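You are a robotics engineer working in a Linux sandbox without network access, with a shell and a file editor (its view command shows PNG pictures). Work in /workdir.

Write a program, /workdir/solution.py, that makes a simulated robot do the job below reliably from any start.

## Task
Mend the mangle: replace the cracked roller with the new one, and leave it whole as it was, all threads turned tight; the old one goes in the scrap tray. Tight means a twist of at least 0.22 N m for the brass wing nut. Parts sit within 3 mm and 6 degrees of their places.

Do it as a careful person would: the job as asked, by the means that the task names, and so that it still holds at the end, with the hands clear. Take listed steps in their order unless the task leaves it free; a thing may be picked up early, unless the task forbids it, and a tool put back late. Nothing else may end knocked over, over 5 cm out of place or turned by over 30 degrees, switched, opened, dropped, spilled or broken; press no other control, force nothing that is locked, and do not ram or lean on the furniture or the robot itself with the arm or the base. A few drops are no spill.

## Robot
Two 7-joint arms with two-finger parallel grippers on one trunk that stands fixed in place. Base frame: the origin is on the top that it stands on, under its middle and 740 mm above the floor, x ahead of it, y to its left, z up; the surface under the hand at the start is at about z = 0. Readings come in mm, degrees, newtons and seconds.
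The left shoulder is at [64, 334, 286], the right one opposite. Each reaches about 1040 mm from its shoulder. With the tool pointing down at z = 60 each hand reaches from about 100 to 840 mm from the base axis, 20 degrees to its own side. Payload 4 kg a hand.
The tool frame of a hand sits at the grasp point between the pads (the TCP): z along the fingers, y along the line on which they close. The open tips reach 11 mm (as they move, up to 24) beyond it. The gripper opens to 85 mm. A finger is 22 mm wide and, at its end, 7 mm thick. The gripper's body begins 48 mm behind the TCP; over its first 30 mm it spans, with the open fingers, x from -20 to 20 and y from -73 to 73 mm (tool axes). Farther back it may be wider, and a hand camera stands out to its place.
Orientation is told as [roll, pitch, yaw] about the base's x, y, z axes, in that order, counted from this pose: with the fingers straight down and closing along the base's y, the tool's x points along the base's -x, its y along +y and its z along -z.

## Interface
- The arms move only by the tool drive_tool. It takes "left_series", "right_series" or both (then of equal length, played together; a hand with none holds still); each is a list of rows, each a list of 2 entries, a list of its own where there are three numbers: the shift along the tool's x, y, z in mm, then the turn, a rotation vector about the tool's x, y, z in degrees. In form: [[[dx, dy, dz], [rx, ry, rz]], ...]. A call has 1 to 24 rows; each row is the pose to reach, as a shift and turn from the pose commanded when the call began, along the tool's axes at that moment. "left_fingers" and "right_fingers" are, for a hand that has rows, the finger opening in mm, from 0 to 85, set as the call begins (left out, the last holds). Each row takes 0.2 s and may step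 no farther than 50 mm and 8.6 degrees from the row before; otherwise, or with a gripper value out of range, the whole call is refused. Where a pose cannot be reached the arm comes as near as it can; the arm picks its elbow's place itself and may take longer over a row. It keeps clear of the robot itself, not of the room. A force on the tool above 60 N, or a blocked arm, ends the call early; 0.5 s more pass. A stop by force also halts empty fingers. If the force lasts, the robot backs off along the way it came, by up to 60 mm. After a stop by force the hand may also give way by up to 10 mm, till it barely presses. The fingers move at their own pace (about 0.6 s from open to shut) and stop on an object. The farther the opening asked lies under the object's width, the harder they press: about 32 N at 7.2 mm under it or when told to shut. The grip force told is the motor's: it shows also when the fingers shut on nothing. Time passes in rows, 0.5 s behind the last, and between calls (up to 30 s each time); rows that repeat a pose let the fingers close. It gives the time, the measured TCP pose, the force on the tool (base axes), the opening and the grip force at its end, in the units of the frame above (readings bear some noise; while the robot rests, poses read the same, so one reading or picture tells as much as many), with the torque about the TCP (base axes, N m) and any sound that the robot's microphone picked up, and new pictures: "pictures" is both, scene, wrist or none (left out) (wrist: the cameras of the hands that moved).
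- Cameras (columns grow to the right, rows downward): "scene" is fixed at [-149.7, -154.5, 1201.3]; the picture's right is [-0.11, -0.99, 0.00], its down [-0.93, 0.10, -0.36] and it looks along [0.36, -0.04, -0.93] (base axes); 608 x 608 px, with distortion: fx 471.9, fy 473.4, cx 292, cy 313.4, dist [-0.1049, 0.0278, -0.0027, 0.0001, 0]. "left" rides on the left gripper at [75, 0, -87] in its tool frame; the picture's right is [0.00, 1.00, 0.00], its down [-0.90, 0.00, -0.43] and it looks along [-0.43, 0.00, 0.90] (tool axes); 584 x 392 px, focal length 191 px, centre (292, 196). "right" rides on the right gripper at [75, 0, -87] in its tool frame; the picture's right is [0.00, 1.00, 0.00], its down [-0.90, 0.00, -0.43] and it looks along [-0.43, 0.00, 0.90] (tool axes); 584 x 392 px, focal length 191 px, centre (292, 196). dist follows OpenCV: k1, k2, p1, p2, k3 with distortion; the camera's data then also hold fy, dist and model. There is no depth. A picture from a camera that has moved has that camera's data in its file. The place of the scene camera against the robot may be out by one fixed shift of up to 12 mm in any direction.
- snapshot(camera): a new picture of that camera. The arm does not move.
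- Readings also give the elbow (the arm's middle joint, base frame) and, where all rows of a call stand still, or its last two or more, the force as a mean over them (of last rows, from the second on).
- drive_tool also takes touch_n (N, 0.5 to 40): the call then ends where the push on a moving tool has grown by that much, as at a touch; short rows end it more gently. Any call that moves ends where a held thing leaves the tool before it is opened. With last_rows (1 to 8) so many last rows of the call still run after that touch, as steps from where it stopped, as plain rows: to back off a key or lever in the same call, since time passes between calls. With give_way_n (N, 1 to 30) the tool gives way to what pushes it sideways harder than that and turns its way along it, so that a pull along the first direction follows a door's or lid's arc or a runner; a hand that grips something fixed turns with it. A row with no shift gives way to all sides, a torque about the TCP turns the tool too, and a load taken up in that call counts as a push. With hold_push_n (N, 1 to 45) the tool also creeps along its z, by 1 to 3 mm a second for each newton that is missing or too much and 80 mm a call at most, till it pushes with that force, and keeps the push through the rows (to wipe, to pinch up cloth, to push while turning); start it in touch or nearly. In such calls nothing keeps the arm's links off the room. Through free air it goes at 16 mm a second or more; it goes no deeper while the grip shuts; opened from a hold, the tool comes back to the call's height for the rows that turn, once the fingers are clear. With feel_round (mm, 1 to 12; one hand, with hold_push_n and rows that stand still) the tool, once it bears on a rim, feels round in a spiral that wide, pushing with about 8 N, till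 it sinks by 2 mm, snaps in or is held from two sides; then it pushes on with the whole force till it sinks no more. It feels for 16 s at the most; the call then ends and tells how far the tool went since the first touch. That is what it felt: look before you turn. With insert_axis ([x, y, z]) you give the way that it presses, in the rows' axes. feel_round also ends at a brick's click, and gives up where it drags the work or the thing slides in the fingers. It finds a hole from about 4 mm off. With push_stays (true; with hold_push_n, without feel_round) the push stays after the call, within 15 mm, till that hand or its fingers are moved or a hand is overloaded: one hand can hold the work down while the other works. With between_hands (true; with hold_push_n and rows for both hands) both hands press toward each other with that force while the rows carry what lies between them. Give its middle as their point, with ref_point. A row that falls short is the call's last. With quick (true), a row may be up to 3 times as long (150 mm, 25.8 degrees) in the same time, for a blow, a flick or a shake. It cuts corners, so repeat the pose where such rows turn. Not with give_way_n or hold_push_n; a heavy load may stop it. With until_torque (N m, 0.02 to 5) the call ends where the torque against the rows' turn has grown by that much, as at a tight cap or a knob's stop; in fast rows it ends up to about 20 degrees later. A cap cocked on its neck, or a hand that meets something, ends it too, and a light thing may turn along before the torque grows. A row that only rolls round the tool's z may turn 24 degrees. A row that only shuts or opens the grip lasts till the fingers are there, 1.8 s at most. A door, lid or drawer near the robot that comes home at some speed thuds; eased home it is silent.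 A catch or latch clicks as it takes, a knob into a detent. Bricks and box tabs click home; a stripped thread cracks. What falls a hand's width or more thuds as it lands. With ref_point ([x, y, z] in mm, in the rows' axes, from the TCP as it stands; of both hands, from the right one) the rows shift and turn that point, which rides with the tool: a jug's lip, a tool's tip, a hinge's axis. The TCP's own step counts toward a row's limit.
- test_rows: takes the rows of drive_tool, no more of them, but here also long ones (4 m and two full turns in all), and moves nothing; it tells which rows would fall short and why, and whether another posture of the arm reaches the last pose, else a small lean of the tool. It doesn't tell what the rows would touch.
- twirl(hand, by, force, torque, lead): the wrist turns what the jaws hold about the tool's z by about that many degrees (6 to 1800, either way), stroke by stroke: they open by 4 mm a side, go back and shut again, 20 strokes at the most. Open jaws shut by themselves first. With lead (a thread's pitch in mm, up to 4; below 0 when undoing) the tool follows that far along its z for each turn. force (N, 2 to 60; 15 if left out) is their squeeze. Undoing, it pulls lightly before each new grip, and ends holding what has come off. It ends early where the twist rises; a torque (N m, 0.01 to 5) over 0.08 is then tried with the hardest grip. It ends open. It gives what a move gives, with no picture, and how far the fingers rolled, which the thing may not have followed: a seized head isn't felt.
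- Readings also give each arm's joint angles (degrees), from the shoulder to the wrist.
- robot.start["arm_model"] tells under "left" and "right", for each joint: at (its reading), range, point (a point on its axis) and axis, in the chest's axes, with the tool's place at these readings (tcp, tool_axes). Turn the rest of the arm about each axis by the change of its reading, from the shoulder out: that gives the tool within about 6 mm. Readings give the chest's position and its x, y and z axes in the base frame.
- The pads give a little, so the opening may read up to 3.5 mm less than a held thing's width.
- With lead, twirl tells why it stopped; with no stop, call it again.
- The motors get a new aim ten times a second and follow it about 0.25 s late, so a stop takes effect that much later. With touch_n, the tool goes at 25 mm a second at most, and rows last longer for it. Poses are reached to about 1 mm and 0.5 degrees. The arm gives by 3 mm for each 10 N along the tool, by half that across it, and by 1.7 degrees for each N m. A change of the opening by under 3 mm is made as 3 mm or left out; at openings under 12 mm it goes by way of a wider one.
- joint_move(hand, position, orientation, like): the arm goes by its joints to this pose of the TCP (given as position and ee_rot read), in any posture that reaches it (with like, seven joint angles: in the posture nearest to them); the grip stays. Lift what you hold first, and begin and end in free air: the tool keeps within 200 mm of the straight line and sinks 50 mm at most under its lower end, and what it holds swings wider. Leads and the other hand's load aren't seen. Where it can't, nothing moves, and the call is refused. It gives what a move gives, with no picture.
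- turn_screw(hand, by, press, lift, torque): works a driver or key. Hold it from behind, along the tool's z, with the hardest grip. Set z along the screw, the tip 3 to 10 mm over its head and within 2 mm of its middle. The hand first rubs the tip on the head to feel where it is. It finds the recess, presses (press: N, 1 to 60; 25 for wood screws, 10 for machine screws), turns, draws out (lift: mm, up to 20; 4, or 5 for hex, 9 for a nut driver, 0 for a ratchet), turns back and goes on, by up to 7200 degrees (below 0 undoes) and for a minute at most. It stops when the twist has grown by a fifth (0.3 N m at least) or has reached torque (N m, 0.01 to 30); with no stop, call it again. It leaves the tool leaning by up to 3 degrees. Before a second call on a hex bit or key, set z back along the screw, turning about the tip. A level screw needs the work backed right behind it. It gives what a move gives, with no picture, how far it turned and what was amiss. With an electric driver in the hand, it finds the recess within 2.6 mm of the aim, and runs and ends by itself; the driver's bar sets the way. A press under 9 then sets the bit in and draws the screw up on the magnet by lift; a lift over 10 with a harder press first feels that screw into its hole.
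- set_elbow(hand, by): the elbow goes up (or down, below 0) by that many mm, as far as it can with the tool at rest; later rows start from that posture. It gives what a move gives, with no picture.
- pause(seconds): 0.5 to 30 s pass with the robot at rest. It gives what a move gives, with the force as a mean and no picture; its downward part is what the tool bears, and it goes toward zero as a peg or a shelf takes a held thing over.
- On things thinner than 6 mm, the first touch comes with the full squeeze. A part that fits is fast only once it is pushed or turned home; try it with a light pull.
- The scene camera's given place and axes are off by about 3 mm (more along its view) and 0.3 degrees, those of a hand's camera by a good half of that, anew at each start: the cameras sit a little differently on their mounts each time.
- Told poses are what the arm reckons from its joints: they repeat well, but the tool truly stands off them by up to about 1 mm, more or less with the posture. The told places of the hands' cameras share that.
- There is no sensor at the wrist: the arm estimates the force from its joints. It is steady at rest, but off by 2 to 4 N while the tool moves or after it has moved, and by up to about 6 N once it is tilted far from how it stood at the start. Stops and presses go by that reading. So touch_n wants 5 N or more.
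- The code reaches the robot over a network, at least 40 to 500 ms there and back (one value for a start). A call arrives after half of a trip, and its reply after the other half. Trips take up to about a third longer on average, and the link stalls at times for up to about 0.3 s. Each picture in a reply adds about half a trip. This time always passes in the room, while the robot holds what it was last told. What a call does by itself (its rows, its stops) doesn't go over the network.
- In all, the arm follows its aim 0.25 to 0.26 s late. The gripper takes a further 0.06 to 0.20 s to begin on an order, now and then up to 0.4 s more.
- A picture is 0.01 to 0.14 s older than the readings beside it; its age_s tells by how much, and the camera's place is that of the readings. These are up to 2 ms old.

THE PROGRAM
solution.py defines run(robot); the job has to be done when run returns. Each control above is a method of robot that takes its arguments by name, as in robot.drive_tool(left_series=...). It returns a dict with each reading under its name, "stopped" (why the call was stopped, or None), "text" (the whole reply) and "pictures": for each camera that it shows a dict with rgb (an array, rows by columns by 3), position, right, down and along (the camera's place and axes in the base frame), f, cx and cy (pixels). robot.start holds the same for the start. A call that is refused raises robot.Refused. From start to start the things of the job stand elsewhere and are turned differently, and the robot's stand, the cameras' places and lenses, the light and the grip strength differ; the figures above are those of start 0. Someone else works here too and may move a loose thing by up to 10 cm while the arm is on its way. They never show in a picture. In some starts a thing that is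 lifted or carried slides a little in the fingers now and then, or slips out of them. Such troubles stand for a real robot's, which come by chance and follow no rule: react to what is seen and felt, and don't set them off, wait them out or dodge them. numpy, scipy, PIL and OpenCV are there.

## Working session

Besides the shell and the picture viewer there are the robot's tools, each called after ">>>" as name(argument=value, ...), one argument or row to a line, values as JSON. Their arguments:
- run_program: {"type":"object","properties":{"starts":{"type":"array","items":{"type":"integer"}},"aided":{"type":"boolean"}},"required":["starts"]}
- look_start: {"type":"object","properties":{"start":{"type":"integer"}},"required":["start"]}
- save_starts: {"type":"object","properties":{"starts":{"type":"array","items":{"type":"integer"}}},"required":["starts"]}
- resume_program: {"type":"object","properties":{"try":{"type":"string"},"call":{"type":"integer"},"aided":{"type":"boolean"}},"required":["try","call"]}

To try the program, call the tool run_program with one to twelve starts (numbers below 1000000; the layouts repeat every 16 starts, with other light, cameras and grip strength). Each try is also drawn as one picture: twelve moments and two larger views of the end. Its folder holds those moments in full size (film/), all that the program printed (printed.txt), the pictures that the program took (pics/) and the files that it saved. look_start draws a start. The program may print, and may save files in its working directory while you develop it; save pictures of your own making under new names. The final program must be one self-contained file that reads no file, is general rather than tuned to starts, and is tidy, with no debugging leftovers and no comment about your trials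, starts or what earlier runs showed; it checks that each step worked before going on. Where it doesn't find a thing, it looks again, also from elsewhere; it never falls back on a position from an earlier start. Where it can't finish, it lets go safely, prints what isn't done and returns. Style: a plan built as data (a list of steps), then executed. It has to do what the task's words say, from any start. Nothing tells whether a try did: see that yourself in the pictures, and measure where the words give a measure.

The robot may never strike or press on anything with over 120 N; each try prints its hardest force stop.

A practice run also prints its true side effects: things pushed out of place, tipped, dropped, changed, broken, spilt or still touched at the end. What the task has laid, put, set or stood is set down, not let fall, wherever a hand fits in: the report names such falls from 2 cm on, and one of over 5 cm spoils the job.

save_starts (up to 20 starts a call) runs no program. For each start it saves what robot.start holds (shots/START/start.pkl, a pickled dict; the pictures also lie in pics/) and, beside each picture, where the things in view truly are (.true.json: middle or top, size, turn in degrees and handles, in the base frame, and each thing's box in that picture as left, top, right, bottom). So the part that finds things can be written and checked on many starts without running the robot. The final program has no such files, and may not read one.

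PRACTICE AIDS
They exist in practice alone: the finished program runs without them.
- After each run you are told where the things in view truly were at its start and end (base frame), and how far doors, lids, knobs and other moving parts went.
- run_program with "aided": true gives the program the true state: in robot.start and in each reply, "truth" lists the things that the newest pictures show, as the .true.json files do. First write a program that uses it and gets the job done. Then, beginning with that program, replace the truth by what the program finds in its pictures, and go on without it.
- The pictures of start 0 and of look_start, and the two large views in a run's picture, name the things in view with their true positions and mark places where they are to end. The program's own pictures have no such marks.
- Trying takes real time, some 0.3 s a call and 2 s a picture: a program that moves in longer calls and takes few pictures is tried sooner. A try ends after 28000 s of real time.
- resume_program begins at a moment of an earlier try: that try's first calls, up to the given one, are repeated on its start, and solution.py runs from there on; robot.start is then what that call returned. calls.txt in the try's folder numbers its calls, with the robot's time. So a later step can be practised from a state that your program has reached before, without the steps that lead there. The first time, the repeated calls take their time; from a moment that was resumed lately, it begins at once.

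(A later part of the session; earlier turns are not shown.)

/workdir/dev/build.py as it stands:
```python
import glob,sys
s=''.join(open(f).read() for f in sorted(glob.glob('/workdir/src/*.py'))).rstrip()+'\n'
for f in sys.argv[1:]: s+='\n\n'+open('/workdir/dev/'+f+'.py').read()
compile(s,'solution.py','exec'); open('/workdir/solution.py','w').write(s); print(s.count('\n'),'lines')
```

>>> run_program(
  starts=[40,41,42,43,44,45,46,47,48,49,50,51],
)

```text
start 40: the program ran to its end; ended at 1303 s after 794 calls; force stops 0; side effects: none; picture: runs/034_start40/film.png
truly, at the start (base frame, mm): new roller middle [209.0, -36.0, 23.0], turned -173.0 degrees; pressure bar middle [195.0, -250.0, 186.0], turned -90.0 degrees; bearing block middle [195.0, -119.0, 137.0], turned 90.0 degrees; bearing block middle [195.0, -381.0, 137.0], turned -90.0 degrees; brass wing nut middle [195.0, -109.0, 204.0], turned -90.0 degrees; brass wing nut middle [195.0, -391.0, 204.0], turned -90.0 degrees; cracked roller middle [195.0, -250.0, 126.0], turned -90.0 degrees; mangle scrap top [120.0, -610.0, 4.0], turned -90.0 degrees; table mangle crank middle [195.0, -283.0, 74.0], turned to 0.0 degrees (shut 0.0, open 360.0); mangle leaflet middle [415.0, 220.0, 133.0], turned -89.0 degrees; roller rest middle [154.0, 75.0, 6.0], turned -90.0 degrees
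truly, at the end (base frame, mm): new roller middle [195.0, -251.0, 126.0], turned 90.0 degrees; pressure bar middle [195.0, -250.0, 186.0], turned -90.0 degrees; bearing block middle [196.0, -119.0, 137.0], turned 90.0 degrees; coil spring middle [195.0, -108.0, 163.0], turned -89.0 degrees; bearing block middle [194.0, -380.0, 137.0], turned -90.0 degrees; coil spring middle [195.0, -391.0, 163.0], turned -149.0 degrees; brass wing nut middle [195.0, -109.0, 204.0], turned -25.0 degrees; brass wing nut middle [195.0, -391.0, 204.0], turned -103.0 degrees; cracked roller middle [120.0, -608.0, 26.0], turned -180.0 degrees; mangle scrap top [120.0, -610.0, 4.0], turned -90.0 degrees; mangle leaflet middle [415.0, 220.0, 133.0], turned -89.0 degrees; table mangle crank middle [195.0, -283.0, 74.0], turned to 0.0 degrees (shut 0.0, open 360.0)
truly, parts that move: table mangle crank turns from 0 (shut) to 360 (open) degrees: 0 at the start, 0 to 0 on the way, 0 at the end
The mangle is mended.

start 41: the program ran to its end; ended at 1515 s after 841 calls; force stops 0; side effects: none; picture: runs/034_start41/film.png
truly, at the start (base frame, mm): new roller middle [203.0, -2.0, 23.0], turned -180.0 degrees; pressure bar middle [195.0, -200.0, 186.0], turned -90.0 degrees; bearing block middle [195.0, -69.0, 137.0], turned 90.0 degrees; coil spring middle [195.0, -59.0, 163.0], turned -90.0 degrees; bearing block middle [195.0, -330.0, 137.0], turned -90.0 degrees; coil spring middle [195.0, -341.0, 163.0], turned -90.0 degrees; brass wing nut middle [195.0, -59.0, 204.0], turned -90.0 degrees; brass wing nut middle [195.0, -341.0, 204.0], turned -90.0 degrees; cracked roller middle [195.0, -200.0, 126.0], turned -90.0 degrees; mangle scrap top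 [120.0, -560.0, 4.0], turned -90.0 degrees; table mangle crank middle [195.0, -232.0, 74.0], turned to 0.0 degrees (shut 0.0, open 360.0); mangle leaflet middle [449.0, 200.0, 133.0], turned -90.0 degrees
truly, at the end (base frame, mm): new roller middle [194.0, -198.0, 126.0], turned -90.0 degrees; pressure bar middle [195.0, -199.0, 186.0], turned -90.0 degrees; coil spring middle [195.0, -58.0, 163.0], turned -87.0 degrees; bearing block middle [195.0, -331.0, 137.0], turned -90.0 degrees; coil spring middle [196.0, -340.0, 163.0], turned 120.0 degrees; brass wing nut middle [195.0, -59.0, 204.0], turned -59.0 degrees; brass wing nut middle [195.0, -341.0, 204.0], turned -94.0 degrees; cracked roller middle [119.0, -557.0, 26.0], turned 180.0 degrees; mangle scrap top [120.0, -560.0, 4.0], turned -90.0 degrees; scrap tray middle [120.0, -560.0, 14.0], turned -90.0 degrees
truly, parts that move: table mangle crank turns from 0 (shut) to 360 (open) degrees: 0 at the start, 0 to 0 on the way, 0 at the end
Trying again with the block, plain end: the fingers shut to 0 mm, not 32 mm
The mangle is mended.

start 42: the program ran to its end; ended at 1376 s after 813 calls; force stops 0; side effects: none; picture: runs/034_start42/film.png
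truly, at the start (base frame, mm): new roller middle [220.0, 73.0, 28.0], turned -27.0 degrees; pressure bar middle [245.0, -250.0, 186.0], turned -90.0 degrees; bearing block middle [245.0, -119.0, 137.0], turned 90.0 degrees; bearing block middle [245.0, -380.0, 137.0], turned -90.0 degrees; brass wing nut middle [245.0, -109.0, 204.0], turned -90.0 degrees; brass wing nut middle [245.0, -391.0, 204.0], turned -90.0 degrees; cracked roller middle [245.0, -250.0, 126.0], turned -90.0 degrees; mangle scrap top [170.0, -610.0, 4.0], turned -90.0 degrees; mangle leaflet middle [495.0, 186.0, 133.0], turned -91.0 degrees; table mangle crank middle [245.0, -282.0, 74.0], turned to 0.0 degrees (shut 0.0, open 360.0)
truly, at the end (base frame, mm): new roller middle [246.0, -250.0, 126.0], turned -90.0 degrees; pressure bar middle [245.0, -249.0, 186.0], turned -90.0 degrees; bearing block middle [245.0, -119.0, 137.0], turned 90.0 degrees; bearing block middle [246.0, -381.0, 137.0], turned -90.0 degrees; brass wing nut middle [245.0, -109.0, 204.0], turned -72.0 degrees; brass wing nut middle [245.0, -391.0, 204.0], turned 37.0 degrees; cracked roller middle [170.0, -612.0, 26.0], turned 180.0 degrees; mangle scrap top [171.0, -610.0, 4.0], turned -90.0 degrees
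truly, parts that move: table mangle crank turns from 0 (shut) to 360 (open) degrees: 0 at the start, 0 to 0 on the way, 0 at the end
Trying again with the wing nut, crank end: stopped in row 1 (right hand): the held thing left the tool; the commanded pose is now the measured one
Trying again with the block, plain end: stopped in row 7 (left hand): the held thing left the tool; the commanded pose is now the measured one
The mangle is mended.

start 43: the program ran to its end; ended at 1593 s after 827 calls; force stops 0; side effects: none; picture: runs/034_start43/film.png
truly, at the start (base frame, mm): new roller middle [333.0, 287.0, 23.0], turned -93.0 degrees; pressure bar middle [245.0, 150.0, 186.0], turned -90.0 degrees; bearing block middle [245.0, 281.0, 137.0], turned 90.0 degrees; bearing block middle [245.0, 19.0, 137.0], turned -90.0 degrees; brass wing nut middle [245.0, 291.0, 204.0], turned -90.0 degrees; brass wing nut middle [245.0, 9.0, 204.0], turned -90.0 degrees; cracked roller middle [245.0, 150.0, 126.0], turned -90.0 degrees; mangle scrap top [170.0, -210.0, 4.0], turned -90.0 degrees; table mangle crank middle [245.0, 117.0, 74.0], turned to 0.0 degrees (shut 0.0, open 360.0); mangle leaflet middle [480.0, 493.0, 133.0], turned -92.0 degrees
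truly, at the end (base frame, mm): new roller middle [245.0, 150.0, 126.0], turned 90.0 degrees; pressure bar middle [246.0, 151.0, 186.0], turned -90.0 degrees; bearing block middle [246.0, 281.0, 137.0], turned 90.0 degrees; coil spring middle [245.0, 292.0, 163.0], turned -85.0 degrees; bearing block middle [244.0, 19.0, 137.0], turned -91.0 degrees; coil spring middle [244.0, 9.0, 163.0], turned -126.0 degrees; brass wing nut middle [245.0, 291.0, 204.0], turned -93.0 degrees; brass wing nut middle [245.0, 9.0, 204.0], turned -60.0 degrees; cracked roller middle [171.0, -213.0, 26.0], turned 0.0 degrees; mangle scrap top [170.0, -210.0, 4.0], turned -90.0 degrees
truly, parts that move: table mangle crank turns from 0 (shut) to 360 (open) degrees: 0 at the start, 0 to 0 on the way, 0 at the end
Trying again with the wing nut, crank end: stopped in row 1 (left hand): the held thing left the tool; the commanded pose is now the measured one
Trying again with the new roller: stopped in row 5 (left hand): the held thing left the tool; the commanded pose is now the measured one
The mangle is mended.

start 44: the program ran to its end; ended at 1600 s after 880 calls; force stops 0; side effects: none; picture: runs/034_start44/film.png
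truly, at the start (base frame, mm): new roller middle [196.0, -20.0, 28.0], turned -33.0 degrees; pressure bar middle [245.0, -300.0, 186.0], turned -90.0 degrees; bearing block middle [245.0, -169.0, 137.0], turned 90.0 degrees; coil spring middle [245.0, -159.0, 163.0], turned -90.0 degrees; bearing block middle [245.0, -431.0, 137.0], turned -90.0 degrees; coil spring middle [245.0, -441.0, 163.0], turned -90.0 degrees; brass wing nut middle [245.0, -159.0, 204.0], turned -90.0 degrees; brass wing nut middle [245.0, -441.0, 204.0], turned -90.0 degrees; cracked roller middle [245.0, -300.0, 126.0], turned -90.0 degrees; mangle scrap top [170.0, -660.0, 4.0], turned -90.0 degrees; mangle leaflet middle [481.0, 17.0, 133.0], turned -86.0 degrees; table mangle crank middle [245.0, -333.0, 74.0], turned to 0.0 degrees (shut 0.0, open 360.0)
truly, at the end (base frame, mm): new roller middle [245.0, -302.0, 126.0], turned -90.0 degrees; pressure bar middle [246.0, -300.0, 186.0], turned -90.0 degrees; bearing block middle [246.0, -170.0, 137.0], turned 90.0 degrees; coil spring middle [245.0, -158.0, 163.0], turned -94.0 degrees; bearing block middle [245.0, -431.0, 137.0], turned -90.0 degrees; coil spring middle [245.0, -442.0, 163.0], turned -153.0 degrees; brass wing nut middle [245.0, -159.0, 204.0], turned -20.0 degrees; brass wing nut middle [245.0, -441.0, 204.0], turned 19.0 degrees; cracked roller middle [168.0, -658.0, 26.0], turned 180.0 degrees; mangle scrap top [170.0, -660.0, 4.0], turned -90.0 degrees; table mangle crank middle [245.0, -333.0, 74.0], turned to 0.0 degrees (shut 0.0, open 360.0)
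truly, parts that move: table mangle crank turns from 0 (shut) to 360 (open) degrees: 0 at the start, 0 to 0 on the way, 0 at the end
Trying again with the cracked roller: stopped in row 9 (right hand): the held thing left the tool; the commanded pose is now the measured one
Trying again with the cracked roller: stopped in row 10 (right hand): the held thing left the tool; the commanded pose is now the measured one
The mangle is mended.

start 45: the program ran to its end; ended at 1395 s after 795 calls; force stops 0; side effects: none; picture: runs/034_start45/film.png
truly, at the start (base frame, mm): new roller middle [183.0, 66.0, 28.0], turned 31.0 degrees; pressure bar middle [245.0, -250.0, 186.0], turned -90.0 degrees; bearing block middle [245.0, -119.0, 137.0], turned 90.0 degrees; bearing block middle [245.0, -381.0, 137.0], turned -90.0 degrees; brass wing nut middle [245.0, -109.0, 204.0], turned -90.0 degrees; brass wing nut middle [245.0, -391.0, 204.0], turned -90.0 degrees; cracked roller middle [245.0, -250.0, 126.0], turned -90.0 degrees; mangle scrap top [170.0, -610.0, 4.0], turned -90.0 degrees; mangle leaflet middle [453.0, 147.0, 133.0], turned -88.0 degrees; table mangle crank middle [245.0, -283.0, 74.0], turned to 0.0 degrees (shut 0.0, open 360.0)
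truly, at the end (base frame, mm): new roller middle [244.0, -250.0, 126.0], turned 90.0 degrees; pressure bar middle [245.0, -250.0, 186.0], turned -90.0 degrees; bearing block middle [244.0, -120.0, 137.0], turned 90.0 degrees; coil spring middle [245.0, -108.0, 163.0], turned -88.0 degrees; bearing block middle [245.0, -381.0, 137.0], turned -90.0 degrees; brass wing nut middle [245.0, -109.0, 204.0], turned -24.0 degrees; brass wing nut middle [245.0, -391.0, 204.0], turned 35.0 degrees; cracked roller middle [171.0, -612.0, 26.0], turned -180.0 degrees; mangle scrap top [170.0, -610.0, 4.0], turned -90.0 degrees
truly, parts that move: table mangle crank turns from 0 (shut) to 360 (open) degrees: 0 at the start, 0 to 0 on the way, 0 at the end
The mangle is mended.

start 46: the program ran to its end; ended at 2120 s after 1095 calls; force stops 0; side effects: none; picture: runs/034_start46/film.png
truly, at the start (base frame, mm): new roller middle [113.0, -147.0, 23.0], turned 87.0 degrees; pressure bar middle [245.0, -250.0, 186.0], turned -90.0 degrees; bearing block middle [245.0, -119.0, 137.0], turned 90.0 degrees; bearing block middle [245.0, -380.0, 137.0], turned -90.0 degrees; brass wing nut middle [245.0, -109.0, 204.0], turned -90.0 degrees; brass wing nut middle [245.0, -391.0, 204.0], turned -90.0 degrees; cracked roller middle [245.0, -250.0, 126.0], turned -90.0 degrees; mangle scrap top [170.0, -610.0, 4.0], turned -90.0 degrees; mangle leaflet middle [458.0, 113.0, 133.0], turned -95.0 degrees; table mangle crank middle [245.0, -282.0, 74.0], turned to 0.0 degrees (shut 0.0, open 360.0)
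truly, at the end (base frame, mm): new roller middle [246.0, -250.0, 126.0], turned 90.0 degrees; pressure bar middle [246.0, -249.0, 186.0], turned -90.0 degrees; bearing block middle [245.0, -120.0, 137.0], turned 90.0 degrees; bearing block middle [245.0, -381.0, 137.0], turned -90.0 degrees; coil spring middle [245.0, -390.0, 163.0], turned -149.0 degrees; brass wing nut middle [245.0, -109.0, 204.0], turned 157.0 degrees; brass wing nut middle [245.0, -391.0, 204.0], turned 28.0 degrees; cracked roller middle [170.0, -610.0, 26.0], turned -180.0 degrees; mangle scrap top [170.0, -610.0, 4.0], turned -90.0 degrees
truly, parts that move: table mangle crank turns from 0 (shut) to 360 (open) degrees: 0 at the start, 0 to 0 on the way, 0 at the end
Trying again with the wing nut, plain end: it has slipped out of the fingers
Trying again with the wing nut, plain end: the arm fell short of its aim
Trying again with the wing nut, plain end: stopped in row 4 (right hand): the held thing left the tool; the commanded pose is now the measured one
The mangle is mended.

start 47: the program ran to its end; ended at 1720 s after 827 calls; force stops 0; side effects: none; picture: runs/034_start47/film.png
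truly, at the start (base frame, mm): new roller middle [255.0, 98.0, 28.0], turned -23.0 degrees; pressure bar middle [245.0, -200.0, 186.0], turned -90.0 degrees; bearing block middle [245.0, -69.0, 137.0], turned 90.0 degrees; coil spring middle [245.0, -59.0, 163.0], turned -90.0 degrees; bearing block middle [245.0, -330.0, 137.0], turned -90.0 degrees; coil spring middle [245.0, -341.0, 163.0], turned -90.0 degrees; brass wing nut middle [245.0, -59.0, 204.0], turned -90.0 degrees; brass wing nut middle [245.0, -341.0, 204.0], turned -90.0 degrees; cracked roller middle [245.0, -200.0, 126.0], turned -90.0 degrees; mangle scrap top [170.0, -560.0, 4.0], turned -90.0 degrees; table mangle crank middle [245.0, -232.0, 74.0], turned to 0.0 degrees (shut 0.0, open 360.0); scrubbing brush middle [540.0, -620.0, 21.0], turned -75.0 degrees
truly, at the end (base frame, mm): new roller middle [245.0, -201.0, 126.0], turned 90.0 degrees; pressure bar middle [245.0, -201.0, 186.0], turned -90.0 degrees; bearing block middle [245.0, -70.0, 137.0], turned 90.0 degrees; coil spring middle [245.0, -58.0, 163.0], turned -89.0 degrees; bearing block middle [245.0, -330.0, 137.0], turned -90.0 degrees; coil spring middle [245.0, -340.0, 163.0], turned 173.0 degrees; brass wing nut middle [245.0, -59.0, 204.0], turned -36.0 degrees; brass wing nut middle [245.0, -341.0, 204.0], turned -83.0 degrees; cracked roller middle [170.0, -562.0, 26.0], turned -180.0 degrees; mangle scrap top [171.0, -560.0, 4.0], turned -90.0 degrees; scrap tray middle [171.0, -560.0, 14.0], turned -90.0 degrees
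truly, parts that move: table mangle crank turns from 0 (shut) to 360 (open) degrees: 0 at the start, 0 to 0 on the way, 0 at the end
Trying again with the pressure bar: stopped in row 12 (right hand): the force on the tool changed by as much as was asked; the commanded pose now lies on the row's line, as far along as the tool got
The mangle is mended.

start 48: the program ran to its end; ended at 1358 s after 808 calls; force stops 0; side effects: none; picture: runs/034_start48/film.png
truly, at the start (base frame, mm): new roller middle [237.0, -59.0, 23.0], turned -178.0 degrees; pressure bar middle [245.0, -250.0, 186.0], turned -90.0 degrees; bearing block middle [245.0, -119.0, 137.0], turned 90.0 degrees; coil spring middle [245.0, -109.0, 163.0], turned -90.0 degrees; bearing block middle [245.0, -381.0, 137.0], turned -90.0 degrees; coil spring middle [245.0, -391.0, 163.0], turned -90.0 degrees; brass wing nut middle [245.0, -109.0, 204.0], turned -90.0 degrees; brass wing nut middle [245.0, -391.0, 204.0], turned -90.0 degrees; cracked roller middle [245.0, -250.0, 126.0], turned -90.0 degrees; mangle scrap top [170.0, -610.0, 4.0], turned -90.0 degrees; mangle leaflet middle [476.0, 173.0, 133.0], turned -90.0 degrees; table mangle crank middle [245.0, -283.0, 74.0], turned to 0.0 degrees (shut 0.0, open 360.0)
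truly, at the end (base frame, mm): new roller middle [245.0, -249.0, 126.0], turned -90.0 degrees; pressure bar middle [246.0, -250.0, 186.0], turned -90.0 degrees; bearing block middle [245.0, -119.0, 137.0], turned 92.0 degrees; coil spring middle [246.0, -108.0, 163.0], turned -92.0 degrees; bearing block middle [245.0, -381.0, 137.0], turned -90.0 degrees; coil spring middle [245.0, -392.0, 163.0], turned -88.0 degrees; brass wing nut middle [245.0, -109.0, 204.0], turned -31.0 degrees; brass wing nut middle [245.0, -391.0, 204.0], turned 24.0 degrees; cracked roller middle [169.0, -608.0, 26.0], turned 180.0 degrees; mangle scrap top [170.0, -610.0, 4.0], turned -90.0 degrees
truly, parts that move: table mangle crank turns from 0 (shut) to 360 (open) degrees: 0 at the start, 0 to 0 on the way, 0 at the end
The mangle is mended.

start 49: the program ran to its end; ended at 1506 s after 854 calls; force stops 0; side effects: none; picture: runs/034_start49/film.png
truly, at the start (base frame, mm): new roller middle [78.0, 104.0, 28.0], turned 7.0 degrees; pressure bar middle [195.0, -200.0, 186.0], turned -90.0 degrees; bearing block middle [195.0, -69.0, 137.0], turned 90.0 degrees; coil spring middle [195.0, -59.0, 163.0], turned -90.0 degrees; bearing block middle [195.0, -330.0, 137.0], turned -90.0 degrees; coil spring middle [195.0, -341.0, 163.0], turned -90.0 degrees; brass wing nut middle [195.0, -59.0, 204.0], turned -90.0 degrees; brass wing nut middle [195.0, -341.0, 204.0], turned -90.0 degrees; cracked roller middle [195.0, -200.0, 126.0], turned -90.0 degrees; mangle scrap top [120.0, -560.0, 4.0], turned -90.0 degrees; mangle leaflet middle [382.0, 183.0, 133.0], turned -93.0 degrees; table mangle crank middle [195.0, -232.0, 74.0], turned to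 0.0 degrees (shut 0.0, open 360.0); scrubbing brush middle [490.0, -620.0, 21.0], turned -75.0 degrees
truly, at the end (base frame, mm): new roller middle [194.0, -200.0, 126.0], turned 90.0 degrees; pressure bar middle [194.0, -200.0, 186.0], turned -90.0 degrees; bearing block middle [194.0, -70.0, 137.0], turned 90.0 degrees; coil spring middle [195.0, -58.0, 163.0], turned -93.0 degrees; bearing block middle [195.0, -331.0, 137.0], turned -90.0 degrees; coil spring middle [196.0, -340.0, 163.0], turned -88.0 degrees; brass wing nut middle [195.0, -59.0, 204.0], turned -63.0 degrees; brass wing nut middle [195.0, -341.0, 204.0], turned -84.0 degrees; cracked roller middle [120.0, -558.0, 26.0], turned -180.0 degrees; mangle scrap top [120.0, -560.0, 4.0], turned -90.0 degrees; mangle leaflet middle [382.0, 183.0, 133.0], turned -93.0 degrees; scrap tray middle [120.0, -560.0, 14.0], turned -90.0 degrees
truly, parts that move: table mangle crank turns from 0 (shut) to 360 (open) degrees: 0 at the start, 0 to 0 on the way, 0 at the end
Trying again with the pressure bar: the fingers shut to 0 mm, not 34 mm
The mangle is mended.

start 50: the program ran to its end; ended at 1451 s after 849 calls; force stops 0; side effects: none; picture: runs/034_start50/film.png
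truly, at the start (base frame, mm): new roller middle [81.0, 142.0, 23.0], turned -153.0 degrees; pressure bar middle [245.0, 150.0, 186.0], turned -90.0 degrees; bearing block middle [245.0, 281.0, 137.0], turned 90.0 degrees; coil spring middle [245.0, 291.0, 163.0], turned -90.0 degrees; bearing block middle [245.0, 19.0, 137.0], turned -90.0 degrees; coil spring middle [245.0, 9.0, 163.0], turned -90.0 degrees; brass wing nut middle [245.0, 291.0, 204.0], turned -90.0 degrees; brass wing nut middle [245.0, 9.0, 204.0], turned -90.0 degrees; cracked roller middle [245.0, 150.0, 126.0], turned -90.0 degrees; mangle scrap top [170.0, -210.0, 4.0], turned -90.0 degrees; mangle leaflet middle [492.0, 529.0, 133.0], turned -88.0 degrees; table mangle crank middle [245.0, 117.0, 74.0], turned to 0.0 degrees (shut 0.0, open 360.0)
truly, at the end (base frame, mm): new roller middle [245.0, 151.0, 126.0], turned -90.0 degrees; pressure bar middle [245.0, 150.0, 186.0], turned -90.0 degrees; bearing block middle [246.0, 281.0, 137.0], turned 90.0 degrees; coil spring middle [245.0, 292.0, 163.0], turned -90.0 degrees; bearing block middle [246.0, 19.0, 137.0], turned -90.0 degrees; coil spring middle [245.0, 9.0, 163.0], turned 69.0 degrees; brass wing nut middle [245.0, 291.0, 204.0], turned -81.0 degrees; brass wing nut middle [245.0, 9.0, 204.0], turned -17.0 degrees; cracked roller middle [170.0, -209.0, 26.0], turned 0.0 degrees; mangle scrap top [170.0, -210.0, 4.0], turned -90.0 degrees
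truly, parts that move: table mangle crank turns from 0 (shut) to 360 (open) degrees: 0 at the start, 0 to 0 on the way, 0 at the end
The mangle is mended.

start 51: the program ran to its end; ended at 1483 s after 821 calls; force stops 0; side effects: none; picture: runs/034_start51/film.png
truly, at the start (base frame, mm): new roller middle [184.0, -48.0, 28.0], turned -1.0 degrees; pressure bar middle [245.0, -300.0, 186.0], turned -90.0 degrees; bearing block middle [245.0, -169.0, 137.0], turned 90.0 degrees; coil spring middle [245.0, -159.0, 163.0], turned -90.0 degrees; bearing block middle [245.0, -431.0, 137.0], turned -90.0 degrees; coil spring middle [245.0, -441.0, 163.0], turned -90.0 degrees; brass wing nut middle [245.0, -159.0, 204.0], turned -90.0 degrees; brass wing nut middle [245.0, -441.0, 204.0], turned -90.0 degrees; cracked roller middle [245.0, -300.0, 126.0], turned -90.0 degrees; mangle scrap top [170.0, -660.0, 4.0], turned -90.0 degrees; mangle leaflet middle [449.0, 70.0, 133.0], turned -84.0 degrees; table mangle crank middle [245.0, -333.0, 74.0], turned to 0.0 degrees (shut 0.0, open 360.0)
truly, at the end (base frame, mm): new roller middle [245.0, -300.0, 126.0], turned -90.0 degrees; pressure bar middle [245.0, -300.0, 186.0], turned -90.0 degrees; bearing block middle [246.0, -170.0, 137.0], turned 90.0 degrees; coil spring middle [245.0, -158.0, 163.0], turned -85.0 degrees; bearing block middle [246.0, -431.0, 137.0], turned -90.0 degrees; coil spring middle [244.0, -442.0, 163.0], turned -89.0 degrees; brass wing nut middle [245.0, -159.0, 204.0], turned -10.0 degrees; brass wing nut middle [245.0, -441.0, 204.0], turned 15.0 degrees; cracked roller middle [170.0, -658.0, 26.0], turned -180.0 degrees; mangle scrap top [170.0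, -660.0, 4.0], turned -90.0 degrees; table mangle crank middle [245.0, -333.0, 74.0], turned to 0.0 degrees (shut 0.0, open 360.0)
truly, parts that move: table mangle crank turns from 0 (shut) to 360 (open) degrees: 0 at the start, 0 to 0 on the way, 0 at the end
The mangle is mended.
```

```bash
cd /workdir; cp solution.py /tmp/sol_034.py; python dev/build.py; cp solution.py /tmp/sol_clean_034.py; for s in 40 41 42 43 44 45 46 47 48 49 50 51; do echo "== $s"; grep -E "^TIGHT|^!!" runs/034_start$s/log.txt | cut -c1-150; done; cat dev/ev.sh
```

```text
1871 lines
== 40
TIGHT True [ 194.6 -390.7  194. ] T0.72 idle0.12 w15.5 strokes 13
TIGHT True [ 194.7 -109.4  194. ] T0.74 idle0.05 w15.2 strokes 13
== 41
!! take: Setback the fingers shut to 0 mm, not 32 mm
TIGHT True [ 194.8 -341.1  194. ] T0.65 idle0.04 w16.0 strokes 13
TIGHT True [195.6 -59.5 194. ] T0.56 idle-0.01 w16.0 strokes 13
== 42
!! put: Setback stopped in row 1 (right hand): the held thing left the tool; the commanded pose is now the measured one
!! put: Setback stopped in row 7 (left hand): the held thing left the tool; the commanded pose is now the measured one
TIGHT True [ 245.  -390.7  194. ] T0.63 idle0.01 w15.2 strokes 13
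TIGHT True [ 244.8 -108.9  194. ] T0.6 idle-0.05 w15.2 strokes 13
== 43
!! put: Setback stopped in row 1 (left hand): the held thing left the tool; the commanded pose is now the measured one
!! put: Setback stopped in row 5 (left hand): the held thing left the tool; the commanded pose is now the measured one
TIGHT True [244.7   9.1 194. ] T0.42 idle-0.08 w15.6 strokes 13
TIGHT True [245.2 291.9 194. ] T0.52 idle-0.01 w15.6 strokes 13
== 44
!! take: Setback stopped in row 9 (right hand): the held thing left the tool; the commanded pose is now the measured one
!! take: Setback stopped in row 10 (right hand): the held thing left the tool; the commanded pose is now the measured one
TIGHT True [ 244.8 -441.   194. ] T0.62 idle0.00 w15.7 strokes 13
TIGHT True [ 245.2 -159.2  194. ] T0.68 idle0.11 w16.0 strokes 13
== 45
TIGHT True [ 245. -391.  194.] T0.6 idle-0.06 w15.2 strokes 13
TIGHT True [ 244.8 -109.1  194. ] T0.5 idle-0.10 w15.2 strokes 12
== 46
!! put: Setback it has slipped out of the fingers
TIGHT False [ 245.3 -390.4  194. ] T0.31 idle0.09 w16.1 strokes 12
TIGHT True [ 245.3 -390.4  194. ] T0.71 idle0.12 w15.1 strokes 13
!! take: Stuck the arm fell short of its aim
!! put: Setback stopped in row 4 (right hand): the held thing left the tool; the commanded pose is now the measured one
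TIGHT True [ 244.7 -108.7  194.1] T0.64 idle0.11 w14.8 strokes 12
== 47
!! take: Setback stopped in row 12 (right hand): the force on the tool changed by as much as was asked; the commanded pose now lies on the row's line,
TIGHT True [ 245.2 -340.7  194.1] T0.56 idle-0.01 w15.2 strokes 13
TIGHT True [244.8 -58.8 194. ] T0.71 idle0.03 w15.6 strokes 13
== 48
TIGHT True [ 244.1 -391.3  194. ] T0.6 idle-0.06 w15.6 strokes 13
TIGHT True [ 245.  -109.9  194. ] T0.67 idle-0.00 w15.2 strokes 13
== 49
!! take: Setback the fingers shut to 0 mm, not 34 mm
TIGHT True [ 195.1 -341.1  194. ] T0.6 idle0.03 w15.2 strokes 13
TIGHT True [195.2 -58.9 194. ] T0.69 idle0.07 w15.6 strokes 13
== 50
TIGHT True [244.5   9.2 194. ] T0.61 idle-0.07 w15.1 strokes 13
TIGHT True [244.4 291.2 194.1] T0.4 idle-0.14 w14.9 strokes 12
== 51
TIGHT True [ 245.1 -441.   194. ] T0.82 idle0.17 w15.5 strokes 13
TIGHT True [ 245.5 -159.   194. ] T0.43 idle-0.19 w15.2 strokes 13
#!/bin/bash
# ev.sh RUN FIRSTSTEP [LASTSTEP]: the event lines of some steps
awk "/^STEP $2 /{f=1} /^STEP $((${3:-$2}+1)) /{f=0} f" /workdir/runs/$1/log.txt | grep -v "^  #" | sed -E 's/ +/ /g; s/\[ /[/g; s/ \]/]/g; s/True //; s/TRUE //; s/, (p|c)[a-z]+ end/ \1/; s/Setback //; s/; the commanded.*//' | cut -c1-140
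```

View /workdir/runs/034_start46/film.png

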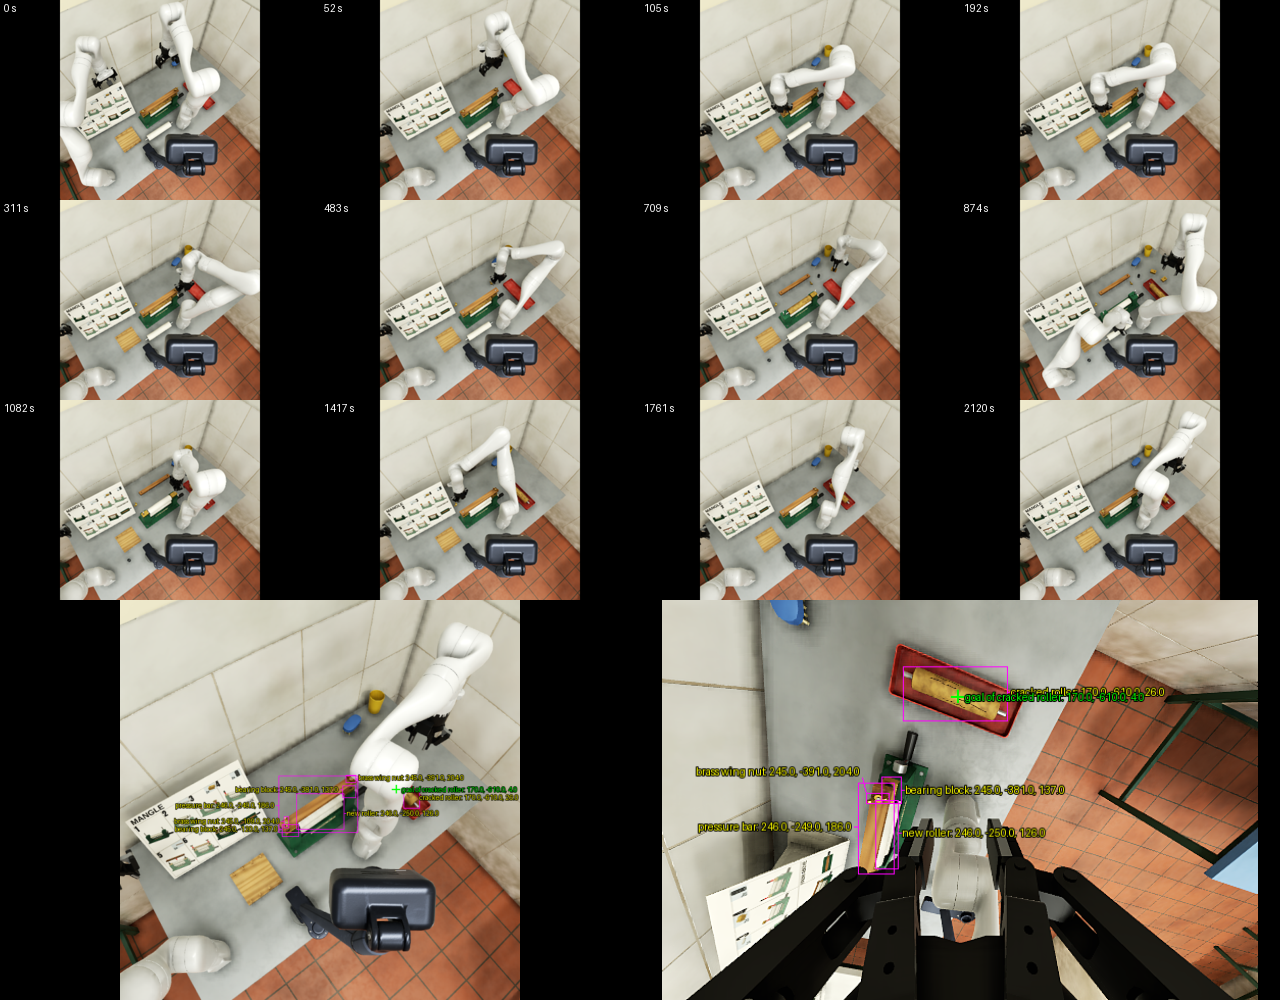

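```bash
cd /workdir; for s in 41 47 49 44; do echo "== $s"; grep -v "^  #" runs/034_start$s/log.txt | grep -B3 -A4 "^!!" | sed -E 's/ +/ /g' | cut -c1-150; done; grep -B8 "^!! take" runs/034_start47/log.txt | cut -c1-210
```

```text
== 41
STEP 13 refit the block, plain end #515 t914.9 cpu72
ID block, plain end True q0.65 max0.65 n1 [ 350.1 -521.8 0. ] yaw -90.0 tilt 0.0 
TAKE block, plain end right w32 [ 350.1 -512.8 34.6] polar [342.9 -32.2 34.6 -57.8 0. -0. ] #521
!! take: Setback the fingers shut to 0 mm, not 32 mm
ID block, plain end True q0.0 max0.64 n12 [ 277.1 -479.7 0. ] yaw -89.5 tilt 0.0 
ID block, plain end True q0.61 max0.61 n1 [ 277.6 -479.6 0. ] yaw -89.4 tilt 0.0 
TAKE block, plain end right w32 [ 277.5 -470.6 34.6] polar [258.9 -32.9 34.6 -56.5 0. -0. ] #538
PUT block, plain end Seat #543
== 47
STEP 16 refit the pressure bar #592 t1211.9 cpu92
ID pressure bar True q0.66 max0.66 n1 [ 449.8 -329.9 8. ] yaw 90.0 tilt 0.0 
TAKE pressure bar right w34 [ 449.8 -284.9 26.4] polar [392.4 6.6 26.4 83.4 0. -0. ] #598
!! take: Setback stopped in row 12 (right hand): the force on the tool changed by as much as was asked; the commanded pose now lies on the row's line,
ID pressure bar True q0.34 max0.79 n32 [ 463.5 -413.5 8. ] yaw 90.9 tilt 0.0 
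ID pressure bar True q0.71 max0.71 n1 [ 463.4 -412.5 8. ] yaw 90.9 tilt 0.0 
TAKE pressure bar right w34 [ 462.8 -367.5 26.4] polar [404.5 -5.3 26.4 96.2 0. -0. ] #615
PUT pressure bar Seat #620
== 49
STEP 16 refit the pressure bar #620 t1075.9 cpu98
ID pressure bar True q0.69 max0.69 n1 [ 189.9 -728.7 8. ] yaw 0.0 tilt 0.0 
TAKE pressure bar right w34 [ 234.9 -728.6 26.4] polar [435.2 -66.4 26.4 66.4 0. -0. ] #628
!! take: Setback the fingers shut to 0 mm, not 34 mm
ID pressure bar True q0.0 max0.79 n32 [ 126.4 -656.6 8. ] yaw -0.4 tilt 0.0 
ID pressure bar True q0.69 max0.69 n1 [ 126.5 -656.7 8. ] yaw -0.4 tilt 0.0 
TAKE pressure bar right w34 [ 171.5 -657.1 26.4] polar [345.5 -71.2 26.4 70.8 0. -0. ] #646
PUT pressure bar Seat #651
== 44
ID scrap tray True q0.62 max0.62 n1 [ 168.9 -658.6 0. ] yaw -0.0 tilt 0.0 
ID cracked roller True q0.74 max0.74 n1 [ 243.4 -300.8 125.5] yaw 89.9 tilt 0.0 
TAKE cracked roller right w45 [ 245.9 -292.8 136.7] polar [252.8 8.4 136.7 81.5 1.8 11.9] #408
!! take: Setback stopped in row 9 (right hand): the held thing left the tool; the commanded pose is now the measured one
ID scrap tray True q0.6 max0.6 n3 [ 169.2 -658.2 0. ] yaw -0.1 tilt 0.0 
ID cracked roller True q0.7 max0.7 n1 [ 242.2 -301.1 125.5] yaw 89.9 tilt 0.0 
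TAKE cracked roller right w45 [ 244.6 -309.1 136.7] polar [249.7 4.8 136.7 -94.9 1. 12. ] #429
!! take: Setback stopped in row 10 (right hand): the held thing left the tool; the commanded pose is now the measured one
ID scrap tray True q0.6 max0.6 n1 [ 169.5 -658.2 0. ] yaw -0.1 tilt 0.0 
ID cracked roller True q0.68 max0.68 n1 [ 243.8 -301.5 125.5] yaw 89.5 tilt 0.0 
TAKE cracked roller right w45 [ 243.9 -291.5 136.8] polar [206.1 26.6 136.8 63. -8.9 4.5] #448
PUT cracked roller ScrapTray #453
  #598 PIC v084 right picture<look<look_from
ID pressure bar True q0.66 max0.66 n1 [ 449.8 -329.9    8. ] yaw 90.0 tilt 0.0 
TAKE pressure bar right w34 [ 449.8 -284.9   26.4] polar [392.4   6.6  26.4  83.4   0.   -0. ] #598
  #599 test right go_along<cross<travel every row is in reach
  #600 drive r go_along<cross<travel n13 t1224.7 p[450.4,-284.6,78.6] r[-0.1,-0.1,-89.9] F[-1.3,-2.4,0.7] Tz0.07 w54.0 g0.0 q[-30,46,-57,113,51,50,36] ez584 
  #601 drive r take<bring<skill n12 t1228.1 p[451.5,-285.3,35.4] r[0.2,-0.1,-89.9] F[-2.2,-1.1,-0.3] Tz0.15 w54.4 g0.1 q[-27,49,-51,115,57,45,31] ez565 stopped in row 12 (right hand): the force on the tool chan
  #602 drive r fingers<withdraw<take n1 t1229.5 p[450.5,-285.4,35.4] r[0.1,-0.1,-90.0] F[-0.1,-1.5,0.2] Tz0.08 w58.4 g0.1 q[-27,49,-51,115,57,45,31] ez565 
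  #603 drive r rise<rise_clear<withdraw n6 t1231.7 p[450.3,-285.2,75.5] r[0.1,-0.1,-90.0] F[-1.5,-1.9,-0.2] Tz-0.02 w58.4 g0.2 q[-30,45,-56,114,51,49,36] ez586 
!! take: Setback stopped in row 12 (right hand): the force on the tool changed by as much as was asked; the commanded pose now lies on the row's line, as far along as the tool got
```

```bash
cd /workdir; python dev/build.py; cmp solution.py /tmp/sol_clean_034.py && echo same; grep -n -E "open\(|pickle|log\(|print\(|import " solution.py; tail -32 solution.py; timeout 400 python dev/mock.py 1 | tail -2
```

```text
1871 lines
same
7:import contextlib
8:import functools
9:import itertools
10:from collections import namedtuple
11:from dataclasses import dataclass, field, replace
13:import cv2
14:import numpy as np
15:from scipy import ndimage
16:from scipy.spatial import ConvexHull
17:from scipy.spatial.transform import Rotation
336:        tones = np.log(self.smooth + 14)
1836:                print(f"Trying again with the {name}: {setback}")
1866:            print(f"Stopped: {reason}. Not done:", "; ".join(step.words for step in PLAN[done:]))
1871:    print("The mangle is mended.")

# ---------------------------------------------------------------- the plan

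Step = namedtuple("Step", "words skill arguments", defaults=[()])

STACK = ["wing nut, plain end", "wing nut, crank end", "pressure bar",
         "spring, plain end", "spring, crank end", "block, plain end", "block, crank end"]
PLAN = [
    Step("find how the hands' cameras sit", Job.find_eyes),
    Step("survey the bench", Job.survey),
    Step("find the new roller", Job.locate, ["new roller"]),
    *[Step(f"take off the {name}", Job.bring, [name, Aside]) for name in STACK],
    Step("lay the cracked roller in the scrap tray", Job.bring, ["cracked roller", ScrapTray]),
    Step("fit the new roller", Job.bring, ["new roller", Seat]),
    *[Step(f"refit the {name}", Job.bring, [name, Seat]) for name in reversed(STACK)],
    Step("see that the cracked roller is still in the scrap tray", Job.bring, ["cracked roller", ScrapTray]),
    Step("take the hands clear", Job.park),
]


def run(robot):
    job = Job(robot)
    for done, step in enumerate(PLAN):
        try:
            step.skill(job, *step.arguments)
        except (Setback, Lost) as reason:
            print(f"Stopped: {reason}. Not done:", "; ".join(step.words for step in PLAN[done:]))
            with contextlib.suppress(Setback):
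                job.let_go()
                job.park()
            return
    print("The mangle is mended.")
The mangle is mended.
527 calls 1139 s
```

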